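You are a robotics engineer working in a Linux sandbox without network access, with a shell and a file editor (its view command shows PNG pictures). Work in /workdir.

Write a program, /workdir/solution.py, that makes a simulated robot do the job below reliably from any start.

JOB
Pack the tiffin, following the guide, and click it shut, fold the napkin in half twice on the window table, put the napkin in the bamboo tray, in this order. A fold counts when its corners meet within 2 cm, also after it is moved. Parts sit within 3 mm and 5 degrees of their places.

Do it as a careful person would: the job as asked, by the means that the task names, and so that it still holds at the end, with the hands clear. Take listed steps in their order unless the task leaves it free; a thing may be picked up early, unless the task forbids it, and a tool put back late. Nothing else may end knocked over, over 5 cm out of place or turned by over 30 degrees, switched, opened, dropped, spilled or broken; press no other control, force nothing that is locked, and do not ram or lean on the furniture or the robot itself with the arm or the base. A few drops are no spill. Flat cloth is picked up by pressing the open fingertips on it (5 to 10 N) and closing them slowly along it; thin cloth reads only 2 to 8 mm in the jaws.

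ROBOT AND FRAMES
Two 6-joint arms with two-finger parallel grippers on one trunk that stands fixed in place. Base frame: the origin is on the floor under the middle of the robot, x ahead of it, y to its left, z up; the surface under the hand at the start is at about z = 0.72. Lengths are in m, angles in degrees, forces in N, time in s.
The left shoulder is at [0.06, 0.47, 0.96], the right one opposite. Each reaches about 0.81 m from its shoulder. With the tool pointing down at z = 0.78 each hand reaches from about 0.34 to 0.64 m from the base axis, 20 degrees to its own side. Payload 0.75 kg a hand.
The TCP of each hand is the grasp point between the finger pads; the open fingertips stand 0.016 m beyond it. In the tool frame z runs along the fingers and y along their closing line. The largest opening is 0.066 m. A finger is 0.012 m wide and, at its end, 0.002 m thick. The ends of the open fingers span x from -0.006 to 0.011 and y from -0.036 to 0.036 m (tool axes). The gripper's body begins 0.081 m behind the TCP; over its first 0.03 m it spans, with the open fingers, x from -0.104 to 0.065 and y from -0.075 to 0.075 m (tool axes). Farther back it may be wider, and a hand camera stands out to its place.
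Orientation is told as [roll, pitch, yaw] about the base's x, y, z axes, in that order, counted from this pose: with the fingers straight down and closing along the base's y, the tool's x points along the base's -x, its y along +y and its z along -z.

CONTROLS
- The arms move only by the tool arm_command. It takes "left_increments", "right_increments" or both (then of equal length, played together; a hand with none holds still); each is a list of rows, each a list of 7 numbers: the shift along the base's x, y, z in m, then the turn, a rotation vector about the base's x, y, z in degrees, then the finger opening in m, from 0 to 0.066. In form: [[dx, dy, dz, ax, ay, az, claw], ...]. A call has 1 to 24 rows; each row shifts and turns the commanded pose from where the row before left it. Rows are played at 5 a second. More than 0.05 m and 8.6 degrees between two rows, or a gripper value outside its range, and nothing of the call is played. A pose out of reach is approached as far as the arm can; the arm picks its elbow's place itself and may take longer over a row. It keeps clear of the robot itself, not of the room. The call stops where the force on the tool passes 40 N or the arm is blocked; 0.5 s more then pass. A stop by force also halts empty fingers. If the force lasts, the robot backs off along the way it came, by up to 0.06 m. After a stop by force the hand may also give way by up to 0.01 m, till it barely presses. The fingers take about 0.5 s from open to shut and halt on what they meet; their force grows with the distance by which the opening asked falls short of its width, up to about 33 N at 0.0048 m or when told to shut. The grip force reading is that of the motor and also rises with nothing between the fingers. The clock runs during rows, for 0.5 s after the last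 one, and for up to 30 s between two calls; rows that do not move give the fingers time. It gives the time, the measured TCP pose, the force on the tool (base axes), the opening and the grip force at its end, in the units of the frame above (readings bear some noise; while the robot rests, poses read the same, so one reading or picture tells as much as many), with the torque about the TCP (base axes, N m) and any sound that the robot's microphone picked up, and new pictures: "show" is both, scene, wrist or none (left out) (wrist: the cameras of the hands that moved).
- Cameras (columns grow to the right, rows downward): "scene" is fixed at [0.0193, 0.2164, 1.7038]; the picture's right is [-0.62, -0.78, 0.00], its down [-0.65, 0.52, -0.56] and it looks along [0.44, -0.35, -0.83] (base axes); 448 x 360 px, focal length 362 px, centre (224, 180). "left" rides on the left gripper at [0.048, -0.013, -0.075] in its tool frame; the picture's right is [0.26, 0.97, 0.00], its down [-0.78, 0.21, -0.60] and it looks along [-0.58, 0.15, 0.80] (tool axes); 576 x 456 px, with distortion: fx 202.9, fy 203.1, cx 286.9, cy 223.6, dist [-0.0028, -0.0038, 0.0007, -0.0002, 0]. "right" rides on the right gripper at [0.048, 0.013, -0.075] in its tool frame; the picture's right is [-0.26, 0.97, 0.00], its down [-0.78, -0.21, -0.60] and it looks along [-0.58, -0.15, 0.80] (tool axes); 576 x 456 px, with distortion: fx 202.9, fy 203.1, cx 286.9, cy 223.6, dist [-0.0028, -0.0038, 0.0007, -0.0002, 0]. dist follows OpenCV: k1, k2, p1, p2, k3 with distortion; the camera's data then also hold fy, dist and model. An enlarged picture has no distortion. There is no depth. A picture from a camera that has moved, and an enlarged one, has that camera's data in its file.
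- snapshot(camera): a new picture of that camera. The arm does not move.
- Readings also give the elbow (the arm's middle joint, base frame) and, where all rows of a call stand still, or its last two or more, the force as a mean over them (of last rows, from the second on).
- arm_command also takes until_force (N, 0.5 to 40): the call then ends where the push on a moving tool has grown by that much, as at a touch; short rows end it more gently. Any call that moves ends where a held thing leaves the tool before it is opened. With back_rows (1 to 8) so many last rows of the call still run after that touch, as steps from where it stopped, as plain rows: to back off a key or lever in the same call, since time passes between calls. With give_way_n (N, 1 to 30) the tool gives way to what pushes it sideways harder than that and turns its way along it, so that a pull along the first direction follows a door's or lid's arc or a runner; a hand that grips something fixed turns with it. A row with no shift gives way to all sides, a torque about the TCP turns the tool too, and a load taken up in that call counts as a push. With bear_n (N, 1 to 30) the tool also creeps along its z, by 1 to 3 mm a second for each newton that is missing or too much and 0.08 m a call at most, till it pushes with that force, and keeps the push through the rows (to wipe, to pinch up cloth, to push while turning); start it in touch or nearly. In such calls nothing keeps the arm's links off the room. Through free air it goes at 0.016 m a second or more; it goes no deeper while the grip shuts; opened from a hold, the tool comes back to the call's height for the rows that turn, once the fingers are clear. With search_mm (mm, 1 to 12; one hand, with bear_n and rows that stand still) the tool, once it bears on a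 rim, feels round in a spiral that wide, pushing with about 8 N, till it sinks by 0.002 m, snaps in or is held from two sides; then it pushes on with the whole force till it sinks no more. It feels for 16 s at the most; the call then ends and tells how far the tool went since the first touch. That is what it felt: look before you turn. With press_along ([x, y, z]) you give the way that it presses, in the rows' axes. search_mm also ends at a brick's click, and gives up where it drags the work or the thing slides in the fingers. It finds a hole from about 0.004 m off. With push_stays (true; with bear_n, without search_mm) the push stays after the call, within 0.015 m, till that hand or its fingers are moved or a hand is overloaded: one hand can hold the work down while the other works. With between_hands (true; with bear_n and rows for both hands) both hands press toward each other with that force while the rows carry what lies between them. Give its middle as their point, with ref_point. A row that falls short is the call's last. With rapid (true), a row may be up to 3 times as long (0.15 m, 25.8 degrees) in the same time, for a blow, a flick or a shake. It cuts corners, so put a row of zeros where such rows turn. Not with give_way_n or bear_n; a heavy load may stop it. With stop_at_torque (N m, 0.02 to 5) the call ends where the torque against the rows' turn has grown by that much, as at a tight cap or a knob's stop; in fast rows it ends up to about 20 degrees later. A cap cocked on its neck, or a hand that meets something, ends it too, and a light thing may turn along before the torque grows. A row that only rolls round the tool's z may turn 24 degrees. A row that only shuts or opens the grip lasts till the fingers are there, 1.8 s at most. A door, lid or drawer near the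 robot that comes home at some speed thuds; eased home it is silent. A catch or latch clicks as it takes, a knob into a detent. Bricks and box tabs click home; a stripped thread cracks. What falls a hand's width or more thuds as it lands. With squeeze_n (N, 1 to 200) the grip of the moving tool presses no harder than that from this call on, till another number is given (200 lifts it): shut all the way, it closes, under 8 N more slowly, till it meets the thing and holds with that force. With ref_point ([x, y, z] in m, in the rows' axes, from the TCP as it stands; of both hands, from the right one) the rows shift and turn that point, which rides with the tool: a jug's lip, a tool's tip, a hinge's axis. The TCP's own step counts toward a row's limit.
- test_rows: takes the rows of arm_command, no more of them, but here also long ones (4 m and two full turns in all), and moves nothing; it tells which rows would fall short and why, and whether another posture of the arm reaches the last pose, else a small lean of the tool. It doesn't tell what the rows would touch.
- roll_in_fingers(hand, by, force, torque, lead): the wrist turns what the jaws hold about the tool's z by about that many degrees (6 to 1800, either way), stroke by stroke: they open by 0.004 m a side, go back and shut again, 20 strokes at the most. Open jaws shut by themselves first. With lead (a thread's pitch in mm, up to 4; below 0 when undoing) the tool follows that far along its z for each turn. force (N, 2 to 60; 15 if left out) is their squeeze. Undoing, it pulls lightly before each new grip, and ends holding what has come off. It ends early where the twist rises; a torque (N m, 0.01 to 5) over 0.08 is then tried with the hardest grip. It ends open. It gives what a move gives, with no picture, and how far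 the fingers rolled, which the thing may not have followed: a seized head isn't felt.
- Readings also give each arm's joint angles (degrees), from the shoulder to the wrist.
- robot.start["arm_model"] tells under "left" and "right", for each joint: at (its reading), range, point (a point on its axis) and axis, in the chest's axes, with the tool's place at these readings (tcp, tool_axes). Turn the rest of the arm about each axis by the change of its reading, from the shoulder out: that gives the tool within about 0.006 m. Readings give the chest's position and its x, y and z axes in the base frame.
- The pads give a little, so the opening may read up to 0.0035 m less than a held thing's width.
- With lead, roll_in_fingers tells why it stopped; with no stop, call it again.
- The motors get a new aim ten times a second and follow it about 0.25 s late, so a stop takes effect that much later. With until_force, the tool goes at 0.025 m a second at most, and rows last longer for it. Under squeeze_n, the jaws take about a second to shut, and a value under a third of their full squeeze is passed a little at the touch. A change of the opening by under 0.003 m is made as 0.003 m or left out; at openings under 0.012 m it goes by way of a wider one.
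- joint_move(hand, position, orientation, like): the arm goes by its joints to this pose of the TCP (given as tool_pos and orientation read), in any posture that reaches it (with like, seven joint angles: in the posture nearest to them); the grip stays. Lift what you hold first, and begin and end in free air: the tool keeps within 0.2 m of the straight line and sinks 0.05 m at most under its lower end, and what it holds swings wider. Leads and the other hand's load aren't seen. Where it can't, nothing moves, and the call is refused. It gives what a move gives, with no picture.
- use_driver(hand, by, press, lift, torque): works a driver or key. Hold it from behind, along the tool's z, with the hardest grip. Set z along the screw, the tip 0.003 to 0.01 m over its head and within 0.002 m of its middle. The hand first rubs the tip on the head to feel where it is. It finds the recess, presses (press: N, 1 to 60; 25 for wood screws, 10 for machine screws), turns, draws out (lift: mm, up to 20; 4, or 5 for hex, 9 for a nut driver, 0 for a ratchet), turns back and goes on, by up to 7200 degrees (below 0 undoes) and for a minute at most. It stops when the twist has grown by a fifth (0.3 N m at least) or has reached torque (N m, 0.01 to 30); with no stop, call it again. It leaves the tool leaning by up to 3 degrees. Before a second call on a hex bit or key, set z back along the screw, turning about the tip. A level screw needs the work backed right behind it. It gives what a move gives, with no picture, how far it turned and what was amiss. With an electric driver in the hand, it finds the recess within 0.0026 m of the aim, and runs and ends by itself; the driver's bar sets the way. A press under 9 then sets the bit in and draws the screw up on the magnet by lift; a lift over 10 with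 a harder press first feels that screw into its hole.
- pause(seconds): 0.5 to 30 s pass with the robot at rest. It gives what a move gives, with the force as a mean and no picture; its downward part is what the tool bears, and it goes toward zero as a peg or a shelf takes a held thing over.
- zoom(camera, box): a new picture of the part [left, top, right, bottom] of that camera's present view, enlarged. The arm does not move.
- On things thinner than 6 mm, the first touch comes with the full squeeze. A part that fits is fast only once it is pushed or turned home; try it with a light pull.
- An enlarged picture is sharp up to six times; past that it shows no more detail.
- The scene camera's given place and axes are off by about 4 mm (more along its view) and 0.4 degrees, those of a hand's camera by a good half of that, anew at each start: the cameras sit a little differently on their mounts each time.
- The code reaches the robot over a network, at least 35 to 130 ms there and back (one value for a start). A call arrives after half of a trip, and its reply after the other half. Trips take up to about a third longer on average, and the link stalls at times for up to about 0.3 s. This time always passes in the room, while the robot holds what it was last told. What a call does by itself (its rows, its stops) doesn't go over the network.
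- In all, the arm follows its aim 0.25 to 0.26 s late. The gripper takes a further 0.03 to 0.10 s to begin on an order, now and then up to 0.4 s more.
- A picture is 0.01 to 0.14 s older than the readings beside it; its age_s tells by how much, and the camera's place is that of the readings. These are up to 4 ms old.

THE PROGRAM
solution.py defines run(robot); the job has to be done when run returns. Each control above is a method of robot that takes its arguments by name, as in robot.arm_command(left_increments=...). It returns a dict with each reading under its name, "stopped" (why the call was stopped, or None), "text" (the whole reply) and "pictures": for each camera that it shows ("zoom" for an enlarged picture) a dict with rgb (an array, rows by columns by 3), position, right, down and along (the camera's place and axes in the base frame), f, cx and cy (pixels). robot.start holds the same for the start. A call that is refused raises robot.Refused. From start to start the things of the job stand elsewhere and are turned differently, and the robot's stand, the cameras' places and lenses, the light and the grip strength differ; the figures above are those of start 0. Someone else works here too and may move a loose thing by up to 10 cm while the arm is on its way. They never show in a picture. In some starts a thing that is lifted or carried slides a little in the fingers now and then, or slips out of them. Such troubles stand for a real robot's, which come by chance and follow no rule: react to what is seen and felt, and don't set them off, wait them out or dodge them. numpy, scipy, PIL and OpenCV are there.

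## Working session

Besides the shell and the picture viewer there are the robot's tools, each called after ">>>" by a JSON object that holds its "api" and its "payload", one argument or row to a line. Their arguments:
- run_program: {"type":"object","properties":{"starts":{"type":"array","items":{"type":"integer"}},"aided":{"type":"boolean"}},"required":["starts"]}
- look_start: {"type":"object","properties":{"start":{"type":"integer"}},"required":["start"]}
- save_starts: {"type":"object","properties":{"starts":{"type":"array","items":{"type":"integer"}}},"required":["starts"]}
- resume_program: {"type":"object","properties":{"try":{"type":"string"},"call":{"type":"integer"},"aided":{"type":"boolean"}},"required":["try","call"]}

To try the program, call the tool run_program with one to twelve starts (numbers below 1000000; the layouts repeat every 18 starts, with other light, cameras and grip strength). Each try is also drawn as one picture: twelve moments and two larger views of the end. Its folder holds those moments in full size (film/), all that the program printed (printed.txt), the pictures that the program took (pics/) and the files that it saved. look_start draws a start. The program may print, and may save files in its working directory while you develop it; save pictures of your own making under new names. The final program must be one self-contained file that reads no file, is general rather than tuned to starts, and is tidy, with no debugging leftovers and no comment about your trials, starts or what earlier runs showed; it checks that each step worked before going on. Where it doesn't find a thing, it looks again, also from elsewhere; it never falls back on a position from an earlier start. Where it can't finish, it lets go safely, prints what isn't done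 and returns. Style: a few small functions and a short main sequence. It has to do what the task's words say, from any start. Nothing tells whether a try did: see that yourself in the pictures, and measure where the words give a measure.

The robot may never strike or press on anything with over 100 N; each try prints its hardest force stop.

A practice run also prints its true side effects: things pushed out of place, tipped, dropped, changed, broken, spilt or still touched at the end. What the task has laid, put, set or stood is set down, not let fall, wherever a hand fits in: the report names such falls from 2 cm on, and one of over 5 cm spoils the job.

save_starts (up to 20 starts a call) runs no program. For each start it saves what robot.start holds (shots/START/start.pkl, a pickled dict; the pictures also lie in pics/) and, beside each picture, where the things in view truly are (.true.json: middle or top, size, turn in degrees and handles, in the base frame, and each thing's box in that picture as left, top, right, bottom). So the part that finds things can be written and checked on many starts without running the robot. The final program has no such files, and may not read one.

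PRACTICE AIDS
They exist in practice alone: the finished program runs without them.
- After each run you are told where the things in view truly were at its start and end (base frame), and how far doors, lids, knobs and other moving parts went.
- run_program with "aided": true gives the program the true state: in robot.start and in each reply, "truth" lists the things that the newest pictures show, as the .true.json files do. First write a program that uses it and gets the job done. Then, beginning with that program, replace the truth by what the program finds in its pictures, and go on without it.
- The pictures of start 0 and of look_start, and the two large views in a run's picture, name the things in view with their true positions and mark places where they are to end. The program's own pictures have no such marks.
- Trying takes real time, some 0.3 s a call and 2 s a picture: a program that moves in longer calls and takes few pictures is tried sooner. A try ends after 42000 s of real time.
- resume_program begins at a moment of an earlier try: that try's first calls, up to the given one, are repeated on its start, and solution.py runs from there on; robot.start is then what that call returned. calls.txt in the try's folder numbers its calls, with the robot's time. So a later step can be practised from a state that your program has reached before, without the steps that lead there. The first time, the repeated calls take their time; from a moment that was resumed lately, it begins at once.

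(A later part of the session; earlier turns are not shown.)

>>> {"api": "run_program", "payload": {
  "starts": [200,201,202,203,204,205,206,207,208,209]
}}

```text
start 200: the program ran to its end; ended at 1009 s after 745 calls; force stops 0; side effects: none; picture: runs/173_start200/film.png
truly, at the start (base frame, m): yellow rice tin middle [0.575, -0.418, 0.752], turned -91.0 degrees; roti roll middle [0.344, -0.376, 0.739], turned 93.0 degrees; roti roll middle [0.358, -0.438, 0.739], turned -47.0 degrees; roti roll middle [0.462, -0.429, 0.739], turned -76.0 degrees; laddoo sweet middle [0.642, -0.199, 0.747], turned -9.0 degrees; laddoo sweet middle [0.55, -0.282, 0.747], turned -91.0 degrees; laddoo sweet middle [0.647, -0.094, 0.736], turned -139.0 degrees; laddoo sweet middle [0.645, -0.27, 0.747], turned 7.0 degrees; red tiffin tin middle [0.377, -0.55, 0.752], turned -91.0 degrees; green tiffin tin middle [0.459, -0.678, 0.755], turned -91.0 degrees; tiffin lid middle [0.561, -0.568, 0.744], turned -91.0 degrees; napkin middle [0.445, 0.134, 0.72], its own corners [[0.276, 0.224, 0.721], [0.351, -0.025, 0.721], [0.604, 0.047, 0.721], [0.529, 0.296, 0.722]], 100% lying open; tray top [0.417, -0.241, 0.733], turned -91.0 degrees; bamboo tray middle [0.417, -0.241, 0.739], turned -91.0 degrees; blue board middle [0.48, -0.441, 0.724], turned -91.0 degrees
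truly, at the end (base frame, m): yellow rice tin middle [0.579, -0.416, 0.752], turned -92.0 degrees; red tiffin tin middle [0.579, -0.416, 0.792], turned -91.0 degrees; green tiffin tin middle [0.579, -0.416, 0.835], turned -90.0 degrees; tiffin lid middle [0.579, -0.416, 0.871], turned -91.0 degrees; napkin middle [0.408, -0.242, 0.737], its own corners [[0.358, -0.172, 0.736], [0.358, -0.18, 0.734], [0.364, -0.166, 0.734], [0.364, -0.168, 0.735]], 27% lying open; tray top [0.417, -0.241, 0.733], turned -91.0 degrees; bamboo tray middle [0.417, -0.241, 0.739], turned -91.0 degrees; blue board middle [0.48, -0.441, 0.724], turned -91.0 degrees

start 201: the program ran to its end; ended at 862 s after 650 calls; force stops 0; side effects: none; picture: runs/173_start201/film.png
truly, at the start (base frame, m): yellow rice tin middle [0.53, -0.465, 0.752], turned -90.0 degrees; roti roll middle [0.294, -0.465, 0.739], turned 0.0 degrees; roti roll middle [0.354, -0.465, 0.739], turned 0.0 degrees; roti roll middle [0.426, -0.442, 0.739], turned 148.0 degrees; laddoo sweet middle [0.501, -0.255, 0.747], turned -90.0 degrees; laddoo sweet middle [0.501, -0.33, 0.747], turned -90.0 degrees; laddoo sweet middle [0.593, -0.206, 0.747], turned 36.0 degrees; laddoo sweet middle [0.569, -0.33, 0.747], turned -90.0 degrees; red tiffin tin middle [0.335, -0.602, 0.752], turned -90.0 degrees; green tiffin tin middle [0.42, -0.728, 0.755], turned -90.0 degrees; tiffin lid middle [0.52, -0.615, 0.744], turned -90.0 degrees; napkin middle [0.433, 0.092, 0.72], its own corners [[0.309, 0.237, 0.721], [0.288, -0.022, 0.721], [0.55, -0.046, 0.721], [0.571, 0.213, 0.722]], 100% lying open; tray top [0.367, -0.265, 0.733], turned -88.0 degrees; bamboo tray middle [0.367, -0.265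, 0.739], turned -88.0 degrees; blue board middle [0.435, -0.49, 0.724], turned -90.0 degrees
truly, at the end (base frame, m): yellow rice tin middle [0.537, -0.463, 0.752], turned -90.0 degrees; red tiffin tin middle [0.537, -0.463, 0.792], turned -87.0 degrees; green tiffin tin middle [0.537, -0.463, 0.835], turned -89.0 degrees; tiffin lid middle [0.537, -0.463, 0.871], turned -90.0 degrees; napkin middle [0.367, -0.245, 0.738], its own corners [[0.297, -0.198, 0.736], [0.302, -0.187, 0.734], [0.301, -0.187, 0.735], [0.303, -0.187, 0.736]], 27% lying open; tray top [0.367, -0.265, 0.733], turned -88.0 degrees; bamboo tray middle [0.367, -0.265, 0.739], turned -88.0 degrees; blue board middle [0.435, -0.49, 0.724], turned -90.0 degrees

start 202: the program ran to its end; ended at 928 s after 704 calls; force stops 0; side effects: none; picture: runs/173_start202/film.png
truly, at the start (base frame, m): yellow rice tin middle [0.528, -0.429, 0.752], turned -90.0 degrees; roti roll middle [0.309, -0.409, 0.739], turned 97.0 degrees; roti roll middle [0.431, -0.532, 0.739], turned -172.0 degrees; roti roll middle [0.412, -0.43, 0.739], turned 0.0 degrees; laddoo sweet middle [0.498, -0.22, 0.747], turned -90.0 degrees; laddoo sweet middle [0.498, -0.295, 0.747], turned -90.0 degrees; laddoo sweet middle [0.593, -0.217, 0.747], turned 163.0 degrees; laddoo sweet middle [0.593, -0.297, 0.747], turned -177.0 degrees; red tiffin tin middle [0.333, -0.567, 0.752], turned -90.0 degrees; green tiffin tin middle [0.419, -0.693, 0.755], turned -90.0 degrees; tiffin lid middle [0.518, -0.579, 0.744], turned -90.0 degrees; napkin middle [0.361, 0.124, 0.72], its own corners [[0.215, 0.247, 0.721], [0.236, -0.013, 0.721], [0.498, 0.005, 0.721], [0.477, 0.264, 0.722]], 100%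 lying open; window table top [0.605, -0.45, 0.72], turned -90.0 degrees; tray top [0.364, -0.257, 0.733], turned -90.0 degrees; bamboo tray middle [0.364, -0.257, 0.739], turned -90.0 degrees; blue board middle [0.433, -0.455, 0.724], turned -90.0 degrees
truly, at the end (base frame, m): yellow rice tin middle [0.53, -0.428, 0.752], turned -89.0 degrees; red tiffin tin middle [0.53, -0.428, 0.792], turned -89.0 degrees; green tiffin tin middle [0.53, -0.428, 0.835], turned -87.0 degrees; tiffin lid middle [0.53, -0.428, 0.871], turned -90.0 degrees; napkin middle [0.364, -0.254, 0.737], its own corners [[0.3, -0.202, 0.736], [0.301, -0.194, 0.734], [0.3, -0.192, 0.735], [0.302, -0.199, 0.736]], 27% lying open; window table top [0.605, -0.45, 0.72], turned -90.0 degrees; tray top [0.364, -0.257, 0.733], turned -90.0 degrees; bamboo tray middle [0.364, -0.257, 0.739], turned -90.0 degrees; blue board middle [0.433, -0.455, 0.724], turned -90.0 degrees

start 203: the program ran to its end; ended at 926 s after 715 calls; force stops 0; side effects: none; picture: runs/173_start203/film.png
truly, at the start (base frame, m): yellow rice tin middle [0.549, -0.444, 0.752], turned -105.0 degrees; roti roll middle [0.294, -0.465, 0.739], turned 0.0 degrees; roti roll middle [0.353, -0.445, 0.739], turned -95.0 degrees; roti roll middle [0.414, -0.465, 0.739], turned 0.0 degrees; laddoo sweet middle [0.514, -0.217, 0.747], turned 164.0 degrees; laddoo sweet middle [0.501, -0.33, 0.747], turned -90.0 degrees; laddoo sweet middle [0.569, -0.255, 0.747], turned -90.0 degrees; laddoo sweet middle [0.599, -0.312, 0.747], turned -76.0 degrees; red tiffin tin middle [0.335, -0.602, 0.752], turned -90.0 degrees; green tiffin tin middle [0.42, -0.728, 0.755], turned -90.0 degrees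; tiffin lid middle [0.52, -0.615, 0.744], turned -90.0 degrees; napkin middle [0.371, 0.098, 0.72], its own corners [[0.254, 0.249, 0.721], [0.221, -0.009, 0.721], [0.481, -0.046, 0.721], [0.514, 0.212, 0.722]], 100% lying open; tray top [0.367, -0.292, 0.733], turned -90.0 degrees; bamboo tray middle [0.367, -0.292, 0.739], turned -90.0 degrees; blue board middle [0.435, -0.49, 0.724], turned -90.0 degrees
truly, at the end (base frame, m): yellow rice tin middle [0.553, -0.442, 0.752], turned -105.0 degrees; red tiffin tin middle [0.553, -0.442, 0.792], turned -88.0 degrees; green tiffin tin middle [0.553, -0.442, 0.835], turned -87.0 degrees; tiffin lid middle [0.553, -0.442, 0.871], turned -90.0 degrees; napkin middle [0.371, -0.283, 0.737], its own corners [[0.309, -0.224, 0.736], [0.313, -0.221, 0.734], [0.312, -0.22, 0.735], [0.313, -0.219, 0.736]], 27% lying open; tray top [0.367, -0.292, 0.733], turned -90.0 degrees; bamboo tray middle [0.367, -0.292, 0.739], turned -90.0 degrees; blue board middle [0.435, -0.49, 0.724], turned -90.0 degrees

start 204: the program ran to its end; ended at 1124 s after 892 calls; force stops 0; side effects: none; picture: runs/173_start204/film.png
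truly, at the start (base frame, m): yellow rice tin middle [0.53, -0.465, 0.752], turned -90.0 degrees; roti roll middle [0.302, -0.484, 0.739], turned -146.0 degrees; roti roll middle [0.354, -0.465, 0.739], turned 0.0 degrees; roti roll middle [0.414, -0.465, 0.739], turned 0.0 degrees; laddoo sweet middle [0.501, -0.255, 0.747], turned -90.0 degrees; laddoo sweet middle [0.501, -0.33, 0.747], turned -90.0 degrees; laddoo sweet middle [0.569, -0.255, 0.747], turned -90.0 degrees; laddoo sweet middle [0.569, -0.33, 0.747], turned -90.0 degrees; red tiffin tin middle [0.335, -0.602, 0.752], turned -90.0 degrees; green tiffin tin middle [0.42, -0.728, 0.755], turned -90.0 degrees; tiffin lid middle [0.52, -0.615, 0.744], turned -90.0 degrees; napkin middle [0.429, 0.079, 0.72], its own corners [[0.319, 0.235, 0.721], [0.274, -0.021, 0.721], [0.532, -0.07, 0.721], [0.577, 0.186, 0.722]], 100% lying open; tray top [0.367, -0.292, 0.733], turned -90.0 degrees; blue board middle [0.435, -0.49, 0.724], turned -90.0 degrees; bamboo tray middle [0.367, -0.292, 0.739], turned -90.0 degrees
truly, at the end (base frame, m): yellow rice tin middle [0.529, -0.415, 0.752], turned -91.0 degrees; red tiffin tin middle [0.529, -0.415, 0.792], turned -89.0 degrees; green tiffin tin middle [0.529, -0.415, 0.835], turned -89.0 degrees; tiffin lid middle [0.529, -0.415, 0.871], turned -90.0 degrees; napkin middle [0.364, -0.271, 0.737], its own corners [[0.304, -0.213, 0.736], [0.307, -0.205, 0.734], [0.308, -0.205, 0.735], [0.308, -0.207, 0.736]], 27% lying open; window table top [0.605, -0.45, 0.72], turned -90.0 degrees; tray top [0.367, -0.292, 0.733], turned -90.0 degrees; bamboo tray middle [0.367, -0.292, 0.739], turned -90.0 degrees; blue board middle [0.435, -0.49, 0.724], turned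 -90.0 degrees
laddoo: stopped in row 2 (right hand): the held thing left the tool; the commanded pose is now the measured one; trying again

start 205: the program ran to its end; ended at 958 s after 682 calls; force stops 0; side effects: none; picture: runs/173_start205/film.png
truly, at the start (base frame, m): yellow rice tin middle [0.525, -0.463, 0.752], turned -90.0 degrees; roti roll middle [0.289, -0.462, 0.739], turned 0.0 degrees; roti roll middle [0.339, -0.478, 0.739], turned -157.0 degrees; roti roll middle [0.409, -0.462, 0.739], turned 0.0 degrees; laddoo sweet middle [0.497, -0.253, 0.747], turned -90.0 degrees; laddoo sweet middle [0.497, -0.328, 0.747], turned -90.0 degrees; laddoo sweet middle [0.565, -0.253, 0.747], turned -90.0 degrees; laddoo sweet middle [0.565, -0.328, 0.747], turned -90.0 degrees; red tiffin tin middle [0.329, -0.599, 0.752], turned -90.0 degrees; green tiffin tin middle [0.414, -0.725, 0.755], turned -90.0 degrees; tiffin lid middle [0.514, -0.613, 0.744], turned -90.0 degrees; napkin middle [0.403, 0.103, 0.72], its own corners [[0.305, 0.267, 0.721], [0.24, 0.015, 0.721], [0.494, -0.054, 0.721], [0.559, 0.198, 0.722]], 100% lying open; window table top [0.605, -0.45, 0.72], turned -90.0 degrees; tray top [0.363, -0.289, 0.733], turned -90.0 degrees; bamboo tray middle [0.363, -0.289, 0.739], turned -90.0 degrees; blue board middle [0.43, -0.488, 0.724], turned -90.0 degrees
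truly, at the end (base frame, m): yellow rice tin middle [0.53, -0.459, 0.752], turned -90.0 degrees; red tiffin tin middle [0.53, -0.459, 0.792], turned -89.0 degrees; green tiffin tin middle [0.53, -0.459, 0.835], turned -88.0 degrees; tiffin lid middle [0.53, -0.459, 0.871], turned -90.0 degrees; napkin middle [0.371, -0.283, 0.738], its own corners [[0.306, -0.228, 0.735], [0.318, -0.213, 0.734], [0.316, -0.213, 0.735], [0.31, -0.222, 0.736]], 27% lying open; window table top [0.605, -0.45, 0.72], turned -90.0 degrees; tray top [0.363, -0.289, 0.733], turned -90.0 degrees; bamboo tray middle [0.363, -0.289, 0.739], turned -90.0 degrees; blue board middle [0.43, -0.488, 0.724], turned -90.0 degrees

start 206: the program ran to its end; ended at 945 s after 758 calls; force stops 0; side effects: none; picture: runs/173_start206/film.png
truly, at the start (base frame, m): yellow rice tin middle [0.53, -0.465, 0.752], turned -90.0 degrees; roti roll middle [0.286, -0.484, 0.739], turned 3.0 degrees; roti roll middle [0.354, -0.465, 0.739], turned 0.0 degrees; roti roll middle [0.414, -0.465, 0.739], turned 0.0 degrees; laddoo sweet middle [0.456, -0.22, 0.747], turned -20.0 degrees; laddoo sweet middle [0.501, -0.33, 0.747], turned -90.0 degrees; laddoo sweet middle [0.566, -0.212, 0.747], turned 37.0 degrees; laddoo sweet middle [0.534, -0.274, 0.747], turned 173.0 degrees; red tiffin tin middle [0.335, -0.602, 0.752], turned -90.0 degrees; green tiffin tin middle [0.42, -0.728, 0.755], turned -90.0 degrees; tiffin lid middle [0.52, -0.615, 0.744], turned -90.0 degrees; napkin middle [0.398, 0.098, 0.72], its own corners [[0.26, 0.229, 0.721], [0.266, -0.031, 0.721], [0.529, -0.029, 0.721], [0.523, 0.231, 0.722]], 100% lying open; window table top [0.605, -0.45, 0.72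], turned -90.0 degrees; tray top [0.314, -0.304, 0.733], turned -88.0 degrees; bamboo tray middle [0.314, -0.304, 0.739], turned -88.0 degrees; blue board middle [0.435, -0.49, 0.724], turned -90.0 degrees
truly, at the end (base frame, m): yellow rice tin middle [0.533, -0.463, 0.752], turned -90.0 degrees; red tiffin tin middle [0.533, -0.463, 0.792], turned -91.0 degrees; green tiffin tin middle [0.533, -0.463, 0.835], turned -89.0 degrees; tiffin lid middle [0.533, -0.463, 0.871], turned -90.0 degrees; napkin middle [0.317, -0.3, 0.738], its own corners [[0.257, -0.239, 0.739], [0.257, -0.239, 0.734], [0.259, -0.238, 0.734], [0.258, -0.234, 0.736]], 27% lying open; window table top [0.605, -0.45, 0.72], turned -90.0 degrees; tray top [0.314, -0.304, 0.733], turned -88.0 degrees; bamboo tray middle [0.314, -0.304, 0.739], turned -88.0 degrees; blue board middle [0.435, -0.49, 0.724], turned -90.0 degrees

start 207: the program ran to its end; ended at 565 s after 504 calls; force stops 0; side effects: none; picture: runs/173_start207/film.png
truly, at the start (base frame, m): yellow rice tin middle [0.588, -0.419, 0.752], turned 166.0 degrees; roti roll middle [0.339, -0.383, 0.739], turned 4.0 degrees; roti roll middle [0.42, -0.393, 0.739], turned -10.0 degrees; roti roll middle [0.466, -0.408, 0.739], turned 0.0 degrees; laddoo sweet middle [0.704, -0.14, 0.736], turned 84.0 degrees; laddoo sweet middle [0.553, -0.273, 0.747], turned -90.0 degrees; laddoo sweet middle [0.622, -0.199, 0.747], turned -90.0 degrees; laddoo sweet middle [0.64, -0.269, 0.747], turned -55.0 degrees; red tiffin tin middle [0.385, -0.544, 0.752], turned -90.0 degrees; green tiffin tin middle [0.47, -0.671, 0.755], turned -90.0 degrees; tiffin lid middle [0.57, -0.559, 0.744], turned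 -90.0 degrees; napkin middle [0.445, 0.154, 0.72], its own corners [[0.348, 0.318, 0.721], [0.282, 0.067, 0.721], [0.536, -0.003, 0.721], [0.601, 0.249, 0.722]], 100% lying open; window table top [0.655, -0.4, 0.72], turned -90.0 degrees; tray top [0.419, -0.235, 0.733], turned -90.0 degrees; bamboo tray middle [0.419, -0.235, 0.739], turned -90.0 degrees; blue board middle [0.486, -0.433, 0.724], turned -90.0 degrees
truly, at the end (base frame, m): yellow rice tin middle [0.594, -0.414, 0.752], turned 162.0 degrees; roti roll middle [0.594, -0.391, 0.783], turned -92.0 degrees; roti roll middle [0.591, -0.438, 0.783], turned -92.0 degrees; laddoo sweet middle [0.594, -0.378, 0.852], turned -52.0 degrees; laddoo sweet middle [0.612, -0.435, 0.831], turned -147.0 degrees; laddoo sweet middle [0.616, -0.396, 0.831], turned -69.0 degrees; laddoo sweet middle [0.573, -0.398, 0.831], turned 75.0 degrees; red tiffin tin middle [0.594, -0.414, 0.792], turned -93.0 degrees; green tiffin tin middle [0.594, -0.414, 0.835], turned -87.0 degrees; tiffin lid middle [0.571, -0.559, 0.744], turned -90.0 degrees; napkin middle [0.445, 0.154, 0.72], its own corners [[0.348, 0.318, 0.721], [0.282, 0.067, 0.721], [0.536, -0.003, 0.721], [0.601, 0.249, 0.722]], 100% lying open; window table top [0.655, -0.4, 0.72], turned -90.0 degrees; tray top [0.42, -0.235, 0.733], turned -90.0 degrees; bamboo tray middle [0.42, -0.235, 0.739], turned -90.0 degrees; blue board middle [0.486, -0.433, 0.724], turned -90.0 degrees
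laddoo: the right arm cannot reach [ 0.601 -0.415  0.932]; trying again
laddoo: the right arm cannot reach [ 0.601 -0.415  0.932]; trying again
laddoo: the right arm cannot reach [ 0.601 -0.415  0.932]; trying again
laddoo: the right arm cannot reach [ 0.601 -0.415  0.932]; trying again
laddoo: the right arm cannot reach [ 0.601 -0.415  0.932]; trying again
laddoo: the right arm cannot reach [ 0.601 -0.415  0.932]; trying again
laddoo: the right arm cannot reach [ 0.601 -0.415  0.932]; trying again
laddoo: the right arm cannot reach [ 0.601 -0.415  0.932]; trying again
laddoo: the right arm cannot reach [ 0.601 -0.415  0.932]; trying again
laddoo: the right arm cannot reach [ 0.601 -0.415  0.932]; trying again
Not done: pack the tiffin; fold the napkin twice; put the napkin in the tray (the laddoo is not in its place)

start 208: the program ran to its end; ended at 920 s after 699 calls; force stops 0; side effects: none; picture: runs/173_start208/film.png
truly, at the start (base frame, m): yellow rice tin middle [0.535, -0.452, 0.752], turned -88.0 degrees; roti roll middle [0.299, -0.459, 0.739], turned 2.0 degrees; roti roll middle [0.359, -0.457, 0.739], turned 2.0 degrees; roti roll middle [0.406, -0.439, 0.739], turned 9.0 degrees; laddoo sweet middle [0.5, -0.243, 0.747], turned -88.0 degrees; laddoo sweet middle [0.512, -0.302, 0.747], turned 120.0 degrees; laddoo sweet middle [0.584, -0.214, 0.747], turned -130.0 degrees; laddoo sweet middle [0.574, -0.297, 0.747], turned 79.0 degrees; red tiffin tin middle [0.343, -0.595, 0.752], turned -88.0 degrees; green tiffin tin middle [0.432, -0.718, 0.755], turned -88.0 degrees; tiffin lid middle [0.529, -0.603, 0.744], turned -88.0 degrees; napkin middle [0.437, 0.136, 0.72], its own corners [[0.295, 0.264, 0.721],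 [0.307, 0.004, 0.721], [0.57, 0.013, 0.721], [0.558, 0.272, 0.722]], 100% lying open; tray top [0.367, -0.284, 0.733], turned -88.0 degrees; bamboo tray middle [0.367, -0.284, 0.739], turned -88.0 degrees; blue board middle [0.44, -0.48, 0.724], turned -88.0 degrees
truly, at the end (base frame, m): yellow rice tin middle [0.538, -0.451, 0.752], turned -88.0 degrees; red tiffin tin middle [0.538, -0.451, 0.792], turned -88.0 degrees; green tiffin tin middle [0.538, -0.451, 0.835], turned -87.0 degrees; tiffin lid middle [0.538, -0.451, 0.871], turned -88.0 degrees; napkin middle [0.372, -0.28, 0.737], its own corners [[0.307, -0.22, 0.736], [0.315, -0.218, 0.734], [0.315, -0.213, 0.734], [0.315, -0.214, 0.737]], 28% lying open; tray top [0.368, -0.284, 0.733], turned -88.0 degrees; bamboo tray middle [0.368, -0.284, 0.739], turned -88.0 degrees; blue board middle [0.441, -0.48, 0.724], turned -88.0 degrees

start 209: the program ran to its end; ended at 58 s after 27 calls; force stops 0; side effects: none; picture: runs/173_start209/film.png
truly, at the start (base frame, m): yellow rice tin middle [0.526, -0.451, 0.752], turned -93.0 degrees; roti roll middle [0.298, -0.412, 0.739], turned 3.0 degrees; roti roll middle [0.35, -0.441, 0.739], turned -3.0 degrees; roti roll middle [0.411, -0.468, 0.739], turned -149.0 degrees; laddoo sweet middle [0.513, -0.22, 0.747], turned 91.0 degrees; laddoo sweet middle [0.508, -0.284, 0.747], turned -31.0 degrees; laddoo sweet middle [0.577, -0.244, 0.747], turned -93.0 degrees; laddoo sweet middle [0.572, -0.319, 0.747], turned -93.0 degrees; red tiffin tin middle [0.323, -0.577, 0.752], turned -93.0 degrees; green tiffin tin middle [0.401, -0.708, 0.755], turned -93.0 degrees; tiffin lid middle [0.507, -0.601, 0.744], turned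 -93.0 degrees; napkin middle [0.433, 0.131, 0.72], its own corners [[0.308, 0.275, 0.721], [0.289, 0.016, 0.721], [0.551, -0.006, 0.721], [0.57, 0.253, 0.722]], 100% lying open; window table top [0.605, -0.45, 0.72], turned -90.0 degrees; tray top [0.373, -0.269, 0.733], turned -93.0 degrees; bamboo tray middle [0.373, -0.269, 0.739], turned -93.0 degrees; blue board middle [0.429, -0.471, 0.724], turned -93.0 degrees
truly, at the end (base frame, m): yellow rice tin middle [0.526, -0.451, 0.752], turned -93.0 degrees; roti roll middle [0.298, -0.412, 0.739], turned 3.0 degrees; roti roll middle [0.35, -0.441, 0.739], turned -3.0 degrees; roti roll middle [0.411, -0.468, 0.739], turned -149.0 degrees; laddoo sweet middle [0.513, -0.22, 0.747], turned 91.0 degrees; laddoo sweet middle [0.508, -0.284, 0.747], turned -31.0 degrees; laddoo sweet middle [0.577, -0.244, 0.747], turned -93.0 degrees; laddoo sweet middle [0.572, -0.319, 0.747], turned -93.0 degrees; red tiffin tin middle [0.323, -0.577, 0.752], turned -93.0 degrees; green tiffin tin middle [0.401, -0.708, 0.755], turned -93.0 degrees; tiffin lid middle [0.507, -0.601, 0.744], turned -93.0 degrees; napkin middle [0.433, 0.131, 0.72], its own corners [[0.308, 0.275, 0.721], [0.289, 0.016, 0.721], [0.551, -0.006, 0.721], [0.57, 0.253, 0.722]], 100% lying open; window table top [0.605, -0.45, 0.72], turned -90.0 degrees; tray top [0.373, -0.269, 0.733], turned -93.0 degrees; bamboo tray middle [0.373, -0.269, 0.739], turned -93.0 degrees; blue board middle [0.429, -0.471, 0.724], turned -93.0 degrees
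Not done: pack the tiffin; fold the napkin twice; put the napkin in the tray (not all is to be found: roti)
```

```bash
cd /workdir; ls runs/173_start207 runs/173_start209 runs/173_start209/pics; ls runs/173_start207/pics | tail -40; tail -130 runs/173_start207/calls.txt | cut -c1-200 | head -100; cat off.py | head -40
```

```text
runs/173_start207:
calls.txt
film
film.png
pics
printed.txt
solution.py

runs/173_start209:
calls.txt
film
film.png
pics
printed.txt
solution.py

runs/173_start209/pics:
000_left.json
000_left.png
000_right.json
000_right.png
000_scene.json
000_scene.png
002_scene.json
002_scene.png
004_right.json
004_right.png
007_right.json
007_right.png
009_right.json
009_right.png
012_right.json
012_right.png
016_right.json
016_right.png
018_right.json
018_right.png
021_right.json
021_right.png
023_right.json
023_right.png
026_right.json
026_right.png
028_right.json
028_right.png
030_right.json
030_right.png
319_right.json
319_right.png
323_right.json
323_right.png
337_right.json
337_right.png
339_right.json
339_right.png
362_right.json
362_right.png
375_right.json
375_right.png
381_right.json
381_right.png
384_right.json
384_right.png
399_right.json
399_right.png
415_right.json
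415_right.png
421_right.json
421_right.png
423_right.json
423_right.png
444_right.json
444_right.png
457_right.json
457_right.png
461_right.json
461_right.png
464_right.json
464_right.png
472_right.json
472_right.png
496_right.json
496_right.png
500_right.json
500_right.png
504_right.json
504_right.png
375 404.5 s snapshot
376 408.2 s arm_command
377 409.6 s arm_command
378 410.4 s arm_command
379 411.2 s arm_command
380 411.3 s snapshot
381 412.4 s arm_command
382 412.6 s snapshot
383 413.6 s arm_command
384 414.5 s arm_command
385 415.5 s arm_command
386 416.3 s arm_command
387 417.1 s arm_command
388 418.1 s arm_command
389 418.9 s arm_command
390 419.7 s arm_command
391 420.5 s arm_command
392 422.5 s arm_command
393 423.9 s arm_command
394 425.5 s arm_command
395 430.9 s arm_command
396 432.2 s arm_command
397 433.1 s arm_command
398 433.9 s arm_command
399 434.8 s arm_command
400 435.6 s arm_command
401 436.5 s arm_command
402 436.6 s snapshot
403 438.4 s arm_command
404 439.3 s arm_command
405 440.1 s arm_command
406 441.0 s arm_command
407 442.8 s arm_command
408 444.5 s arm_command
409 446.7 s arm_command
410 447.5 s arm_command
411 452.4 s arm_command
412 453.2 s arm_command
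413 454.0 s arm_command
414 454.8 s arm_command
415 454.9 s snapshot
416 458.5 s arm_command
417 459.9 s arm_command
418 460.0 s snapshot
419 461.1 s arm_command
420 461.9 s arm_command
421 462.0 s snapshot
422 463.0 s arm_command
423 464.2 s arm_command
424 466.4 s arm_command
425 467.9 s arm_command
426 469.5 s arm_command
427 472.3 s arm_command
428 473.1 s arm_command
429 473.2 s snapshot
430 475.0 s arm_command
431 475.9 s arm_command
432 476.7 s arm_command
433 477.5 s arm_command
434 478.3 s arm_command
435 479.1 s arm_command
436 479.9 s arm_command
437 481.7 s arm_command
438 482.5 s arm_command
439 483.3 s arm_command
440 484.1 s arm_command
441 484.9 s arm_command
442 485.7 s arm_command
443 486.5 s arm_command
444 487.7 s arm_command
445 489.9 s arm_command
446 491.2 s arm_command
447 493.6 s arm_command
448 494.4 s arm_command
449 495.4 s arm_command
450 496.2 s arm_command
451 497.1 s arm_command
452 497.2 s snapshot
453 503.0 s arm_command
454 504.4 s arm_command
455 505.3 s arm_command
456 505.4 s snapshot
457 506.6 s arm_command
458 507.4 s arm_command
459 508.2 s arm_command
460 508.4 s snapshot
461 509.4 s arm_command
462 510.2 s arm_command
463 511.2 s arm_command
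464 512.3 s arm_command
465 513.2 s arm_command
466 514.2 s arm_command
467 515.1 s arm_command
468 515.9 s arm_command
469 516.7 s arm_command
470 517.6 s arm_command
471 519.8 s arm_command
472 521.2 s arm_command
473 523.0 s arm_command
474 528.5 s arm_command
import pickle, numpy as np, cv2
exec(open('lib.py').read()); exec(open('t_common.py').read())
from mont import mont
class FakeRobot:
    def __init__(s,start): s.start=start
def load(f,start=0,sel=slice(0,70)):
    st=pickle.load(open(f,'rb')); s0=pickle.load(open(f'shots/{start%18}/start.pkl','rb')); s0['arm_model']=st['model']
    d=Dev(FakeRobot(s0),f); d.views=[]
    for e in st['log'][sel]:
        A=d.R if e['side']=='right' else d.L; A.q=e['q']; A.width=e['width']; v=View(e['pic'],A); v.tag=e['tag']; v.truth=e['truth']; d.views.append(v)
    return d
def draw(v,pts,col=(0,255,0),im=None,r=2):
    im=np.uint8(np.clip(v.rgb,0,255)).copy() if im is None else im
    for p in v.project(np.array(pts,float).reshape(-1,3)):
        if abs(p).max()<2000: cv2.circle(im,tuple(np.int32(p*16)),r*16,col,1,cv2.LINE_AA,4)
    return im
def ortho(v,c,half,z=0.721,cell=0.0005,pts=()):
    P=Plan(c[:2],half,cell); im,seen=P.lay(v,v.rgb,z); im=np.uint8(np.clip(im,0,255)).copy()
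    for p in pts:
        u=(np.array(p[:2])-P.xy[0,0])/cell; cv2.drawMarker(im,(int(round(u[1])),int(round(u[0]))),(0,255,0),cv2.MARKER_CROSS,9,1)
    return im[::-1,::-1].copy()
def showcloth(v,c,half=.16,pts=()):
    C=Cloth([v],c,half); im=ortho(v,c,half,z=.722,cell=.001)[::-1,::-1].copy()
    im[~C.mask]//=2
    for p in C.rim: u=np.int32(np.round((p-C.plan.xy[0,0])/.001)); im[u[0],u[1]]=(0,255,255)
    for p in pts:
        if p is not None: u=(p[:2]-C.plan.xy[0,0])/.001; cv2.circle(im,(int(round(u[1])),int(round(u[0]))),3,(0,0,255),-1)
    return im[::-1,::-1].copy()
```

View /workdir/runs/173_start207/film.png

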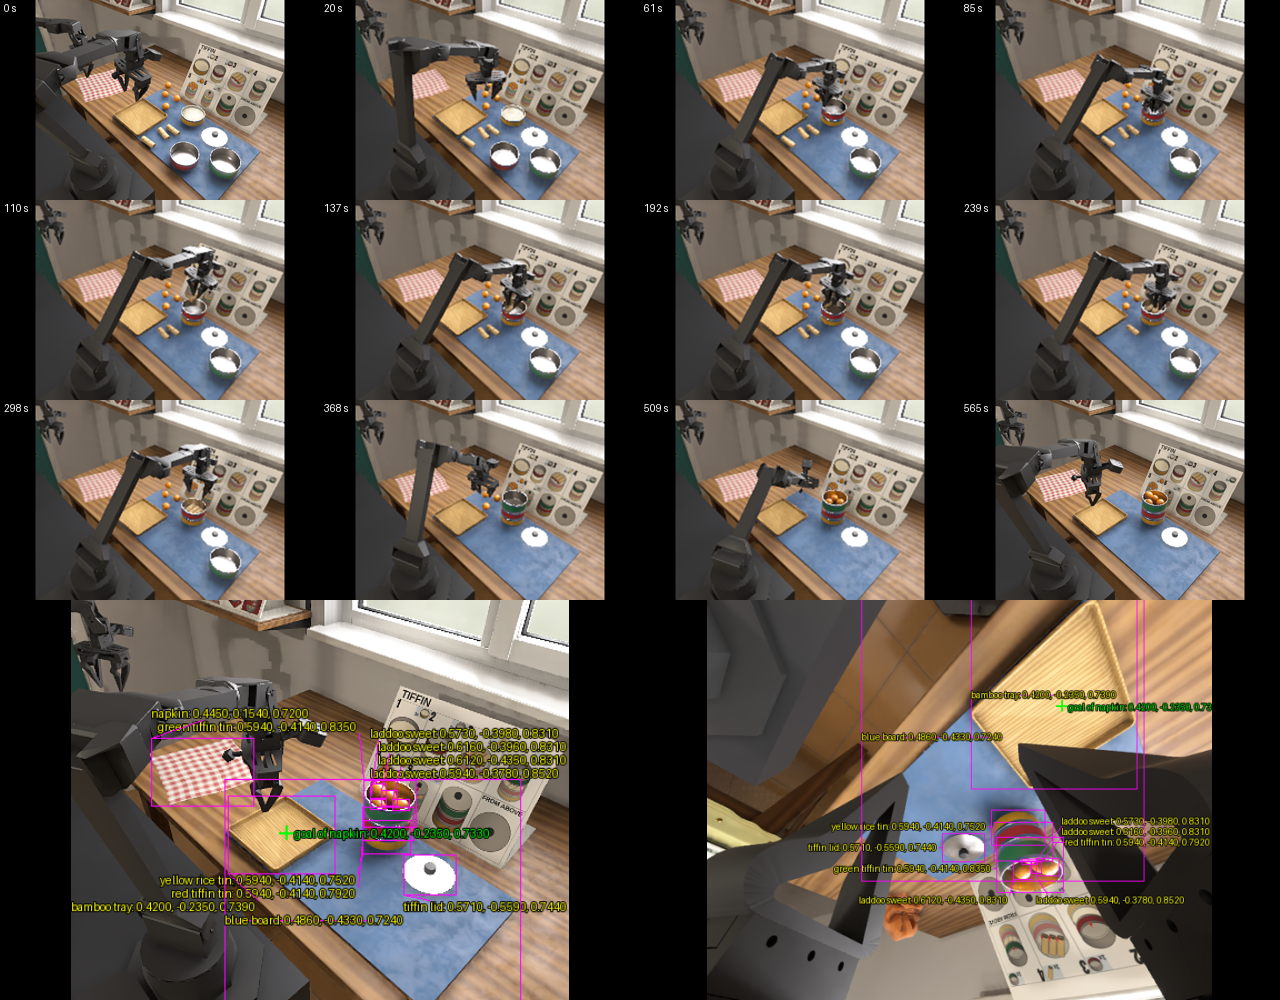

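```bash
cd /workdir; tail -31 runs/173_start207/calls.txt | tr '\n' ';'; python3 - <<'E'
import cv2,numpy as np,glob
fs=sorted(glob.glob('runs/173_start207/pics/*_right.png'))[-9:]
ims=[]
for f in fs:
    im=cv2.resize(cv2.imread(f),(432,342)); cv2.putText(im,f[-13:-4],(3,14),0,.5,(255,0,0),2); ims.append(im)
cv2.imwrite('a.png',np.vstack([np.hstack(ims[3*i:3*i+3]) for i in range(3)]))
E
```

```text
474 528.5 s arm_command;475 530.9 s arm_command;476 531.9 s arm_command;477 532.9 s arm_command;478 534.0 s arm_command;479 535.0 s arm_command;480 536.6 s arm_command;481 537.7 s arm_command;482 538.9 s arm_command;483 539.9 s arm_command;484 540.9 s arm_command;485 542.1 s arm_command;486 543.1 s arm_command;487 544.1 s arm_command;488 545.1 s arm_command;489 546.4 s arm_command;490 547.4 s arm_command;491 548.4 s arm_command;492 550.0 s arm_command;493 551.0 s arm_command;494 552.0 s arm_command;495 553.0 s arm_command;496 554.1 s arm_command;497 555.1 s arm_command;498 556.2 s arm_command;499 557.0 s arm_command;500 558.1 s arm_command;501 559.2 s pause;502 560.6 s arm_command;503 561.4 s arm_command;504 565.4 s arm_command;
```

View /workdir/a.png

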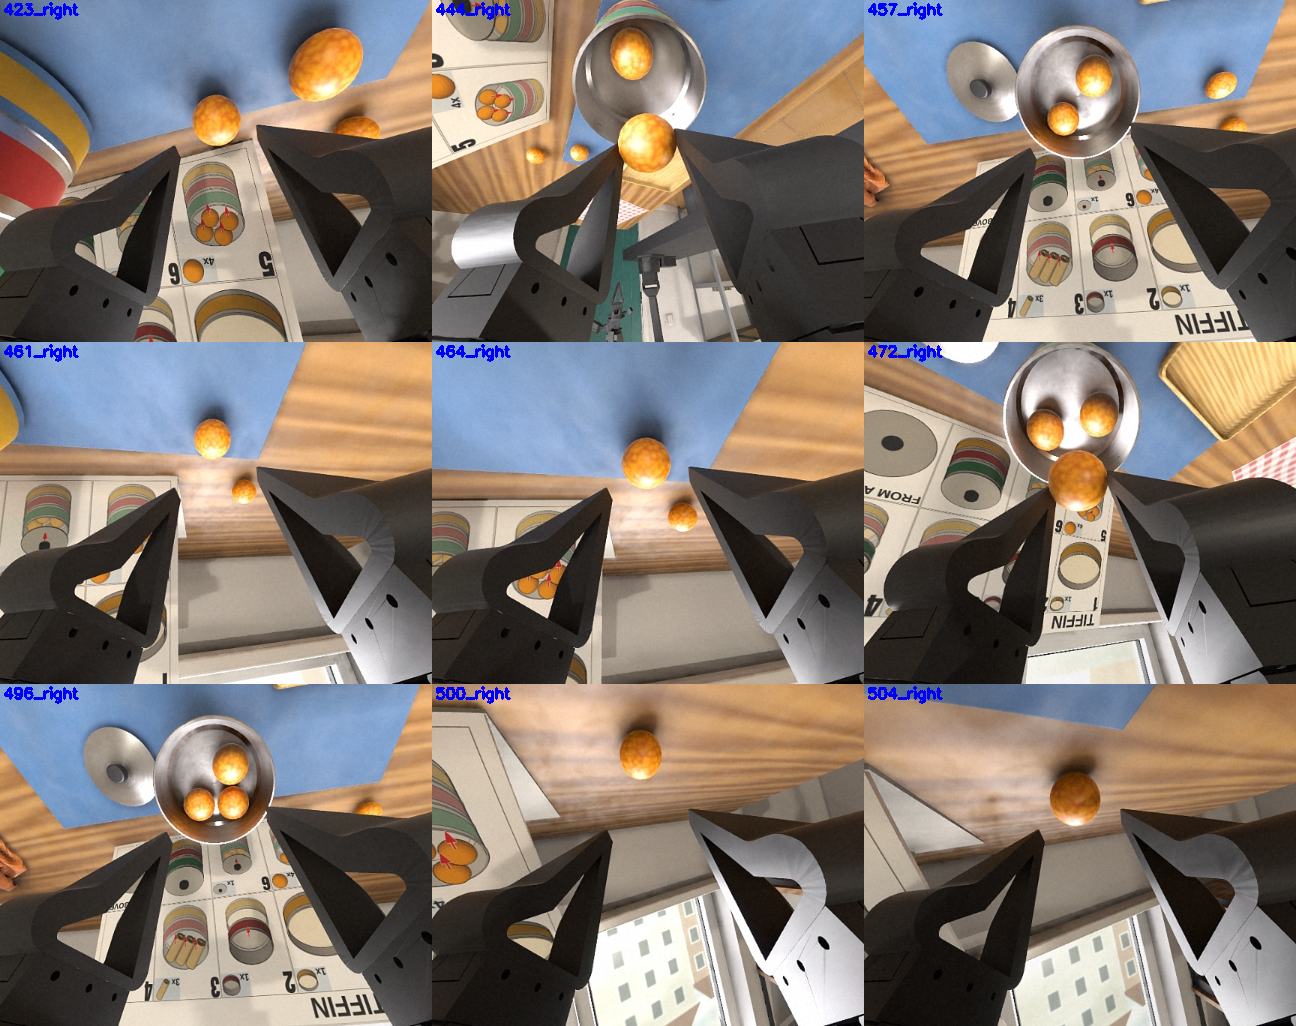

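```bash
cd /workdir; cat t_common.py t_h.py t55.py > t.py; ./build.sh t.py; cat > an61.py <<'E'
exec(open('off.py').read())
s0=pickle.load(open('shots/9/start.pkl','rb')); A=Arm(FakeRobot(s0),'right')
print(np.degrees(A.limits).round().T, A.shoulder)
for x in (.53,.56,.58,.594,.61,.63,.66):
  tin=Thing('green tin',[x,-.414,.861])
  for slot in LADDOO_SLOTS:
    f=Thing('laddoo',tin.pos+at(slot,-.032)); rot=inner_pose(f,f.pos,0,tin)
    out=[]
    for p in (tin.pos+[.007,0,.071],tin.pos+[0,0,.055],f.pos+.031*UP,f.pos):
        q=A.posture(p,rot,-1); out.append(None if q is None else (np.degrees(q[[2,4]]).round().astype(int).tolist(),round(np.degrees(A.spare(q)),1)))
    if slot[0]<0: print(x,np.sign(slot[:2]),out)
E
python3 an61.py
```

```text
[[-175. -104.    2. -175. -105. -175.]
 [ 175.   70.  178.  175.  126.  175.]] [ 0.06 -0.47  0.96]
0.53 [-1.  1.] [([65, 91], np.float64(35.3)), ([70, 87], np.float64(36.6)), ([81, 75], np.float64(36.6)), ([83, 71], np.float64(33.8))]
0.53 [-1. -1.] [([62, 94], np.float64(29.5)), ([67, 90], np.float64(28.8)), ([80, 78], np.float64(28.8)), ([82, 74], np.float64(28.1))]
0.56 [-1.  1.] [([52, 97], np.float64(28.2)), ([58, 92], np.float64(29.7)), ([71, 80], np.float64(30.8)), ([72, 76], np.float64(28.3))]
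0.56 [-1. -1.] [([48, 100], np.float64(25.7)), ([54, 96], np.float64(27.7)), ([69, 83], np.float64(30.0)), ([71, 79], np.float64(27.7))]
0.58 [-1.  1.] [([40, 102], np.float64(21.6)), ([47, 97], np.float64(24.0)), ([63, 84], np.float64(26.5)), ([65, 80], np.float64(24.2))]
0.58 [-1. -1.] [([34, 107], np.float64(18.5)), ([43, 101], np.float64(21.6)), ([61, 86], np.float64(25.8)), ([63, 82], np.float64(23.5))]
0.594 [-1.  1.] [([26, 108], np.float64(14.5)), ([38, 101], np.float64(18.9)), ([56, 87], np.float64(23.1)), ([58, 83], np.float64(21.0))]
0.594 [-1. -1.] [None, ([31, 106], np.float64(15.6)), ([55, 89], np.float64(22.3)), ([57, 85], np.float64(20.2))]
0.61 [-1.  1.] [None, ([16, 112], np.float64(7.7)), ([48, 91], np.float64(18.7)), ([50, 86], np.float64(16.8))]
0.61 [-1. -1.] [None, None, ([46, 94], np.float64(17.7)), ([49, 89], np.float64(15.9))]
0.63 [-1.  1.] [None, None, ([33, 98], np.float64(11.0)), ([37, 93], np.float64(9.9))]
0.63 [-1. -1.] [None, None, ([30, 101], np.float64(9.4)), ([34, 96], np.float64(8.6))]
0.66 [-1.  1.] [None, None, None, None]
0.66 [-1. -1.] [None, None, None, None]
```

```bash
cd /workdir; python3 - <<'E'
p='src/20_arm.py'; s=open(p).read()
s=s.replace('''    def rows(self, path):''','''    def nearest(self, pos, rot):
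        """This pose or, if it is all but out of reach, a leant one with the fingertips at the same place."""
        q = self.posture(pos, rot, 0.02)
        return (pos, rot) if q is not None and q[2] > 0.35 else self.reaching(pos + rot @ TIP, rot)

    def rows(self, path):''')
open(p,'w').write(s)
p='src/60_tiffin.py'; s=open(p).read()
s=s.replace("    arm.move(pos, rot, within=0.002)\n\n\ndef look_down","    arm.move(*arm.nearest(pos, rot), within=0.002)\n\n\ndef look_down")
s=s.replace("arm.move(pos + 0.04 * away(rot), rot, step=0.012)","arm.move(*arm.nearest(pos + 0.04 * away(rot), rot), step=0.012)")
s=s.replace("    arm.follow([(pos + drop * UP + rise * away(rot), rot) for rise in (0.003, 0.006, 0.01, 0.015, 0.022, 0.032, 0.045, 0.06)])",
"    rises = (0.003, 0.006, 0.01, 0.015, 0.022, 0.032, 0.045, 0.06)\n    arm.follow([arm.nearest(pos + drop * UP + rise * away(rot), rot) for rise in rises])")
open(p,'w').write(s)
E
git diff --stat 2>/dev/null | tail -1; ./build.sh t.py; cat runs/173_start209/pics/004_right.json; cat >> off.py <<'E'
import json,glob
def final_views(folder,sel=slice(1,12),side='right',A=None):
    s0=pickle.load(open('shots/0/start.pkl','rb')); B=Arm(FakeRobot(s0),side); seat=View(s0['pictures'][side],B).seat; A=A or B; V=[]
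    ws=[v[-1] for v in BOARD_VIEWS]
    for k,f in list(enumerate(sorted(glob.glob(folder+'/pics/*_%s.json'%side),key=lambda f:int(f.split('/')[-1].split('_')[0]))))[sel]:
        j=json.load(open(f)); j['rgb']=cv2.imread(f[:-4]+'png')[...,::-1].copy()
        rot=Rotation.from_matrix(np.transpose([j[k] for k in('right','down','along')])).as_matrix()@seat[1].T
        o=A.offsets; A.offsets=0*o; A.q=A.posture(np.array(j['position'])-rot@seat[0],rot,-1); A.offsets=o; A.width=ws[k-1] if 0<k<7 and side=='right' else OPEN
        if A.q is None: continue
        v=View(j,A); v.tag=f.split('/')[-1][:-5]; V.append(v)
    return A,V
def final_bench(folder):
    f=sorted(glob.glob(folder+'/pics/*_scene.json'))[1]; j=json.load(open(f)); j['rgb']=cv2.imread(f[:-4]+'png')[...,::-1].copy()
    A,V=final_views(folder,slice(1,7)); return Bench(A,calibrate(V,find_board([View(j)]))),V
E
cat > an62.py <<'E'
exec(open('off.py').read())
def DEBUG(tag,*a):
    if tag=='search' and a[0] in('roti',): print(a[0],[(round(m,2),round(t.support,2),t.pos.round(3).tolist(),round(np.degrees(t.yaw)),t.hue(VV).round(2).tolist()) for m,t in sorted(a[1],key=lambda e:-e[0])[:7]])
bench,V=final_bench('runs/173_start209'); print(bench.board)
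for VV in (V,V+final_views('runs/173_start209',slice(7,12),A=bench.arm)[1]):
    bench.things=[]
    for kind,shape in SHAPES.items(): bench.things+=bench.search(kind,VV,bench.board[:2]+[.02,.05],(.29,.45),bench.things)[:shape.count]
ims=[ortho(v,[.35,-.44],.1,z=.739,cell=.0008) for v in VV]+[0*ortho(V[0],[.35,-.44],.1,z=.739,cell=.0008)]
cv2.imwrite('a.png',np.vstack([np.hstack(ims[4*i:4*i+4]) for i in range(3)])[...,::-1])
E
python3 an62.py
```

```text
{"position": [0.4233, -0.2981, 1.0603], "right": [0.2449, 0.9668, -0.0738], "down": [0.9077, -0.2018, 0.3677], "along": [0.3405, -0.1569, -0.927], "f": 202.9, "cx": 286.9, "cy": 223.6, "fy": 203.1, "dist": [-0.0028, -0.0038, 0.0007, -0.0002, 0], "model": "radial", "age_s": 0.048}[ 0.43  -0.47  -0.055]
roti [(np.float64(0.57), np.float64(0.68), [0.412, -0.468, 0.74], 121, [0.0, 0.009999999776482582]), (np.float64(0.45), np.float64(0.58), [0.298, -0.412, 0.74], 93, [0.0, 0.0]), (np.float64(0.28), np.float64(0.39), [0.35, -0.441, 0.74], 87, [0.0, 0.009999999776482582]), (np.float64(0.28), np.float64(0.37), [0.454, -0.335, 0.739], 82, [0.11999999731779099, 0.15000000596046448]), (np.float64(0.23), np.float64(0.23), [0.429, -0.357, 0.74], -2, [0.05000000074505806, 0.10999999940395355]), (np.float64(0.2), np.float64(0.21), [0.468, 0.018, 0.73], 0, [0.07000000029802322, 0.03999999910593033]), (np.float64(0.18), np.float64(0.23), [0.593, -0.316, 0.739], 6, [0.15000000596046448, 0.10999999940395355])]
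roti [(np.float64(0.6), np.float64(0.7), [0.412, -0.468, 0.74], 121, [0.0, 0.009999999776482582]), (np.float64(0.39), np.float64(0.39), [0.426, 0.008, 0.729], -6, [0.07999999821186066, 0.05000000074505806]), (np.float64(0.36), np.float64(0.48), [0.297, -0.412, 0.74], 94, [0.0, 0.009999999776482582]), (np.float64(0.33), np.float64(0.35), [0.468, 0.024, 0.73], 0, [0.09000000357627869, 0.05000000074505806]), (np.float64(0.31), np.float64(0.33), [0.496, 0.024, 0.729], 0, [0.10000000149011612, 0.05000000074505806]), (np.float64(0.29), np.float64(0.3), [0.442, 0.024, 0.729], -5, [0.09000000357627869, 0.05000000074505806]), (np.float64(0.26), np.float64(0.29), [0.678, -0.212, 0.73], 4, [0.03999999910593033, 0.029999999329447746])]
```

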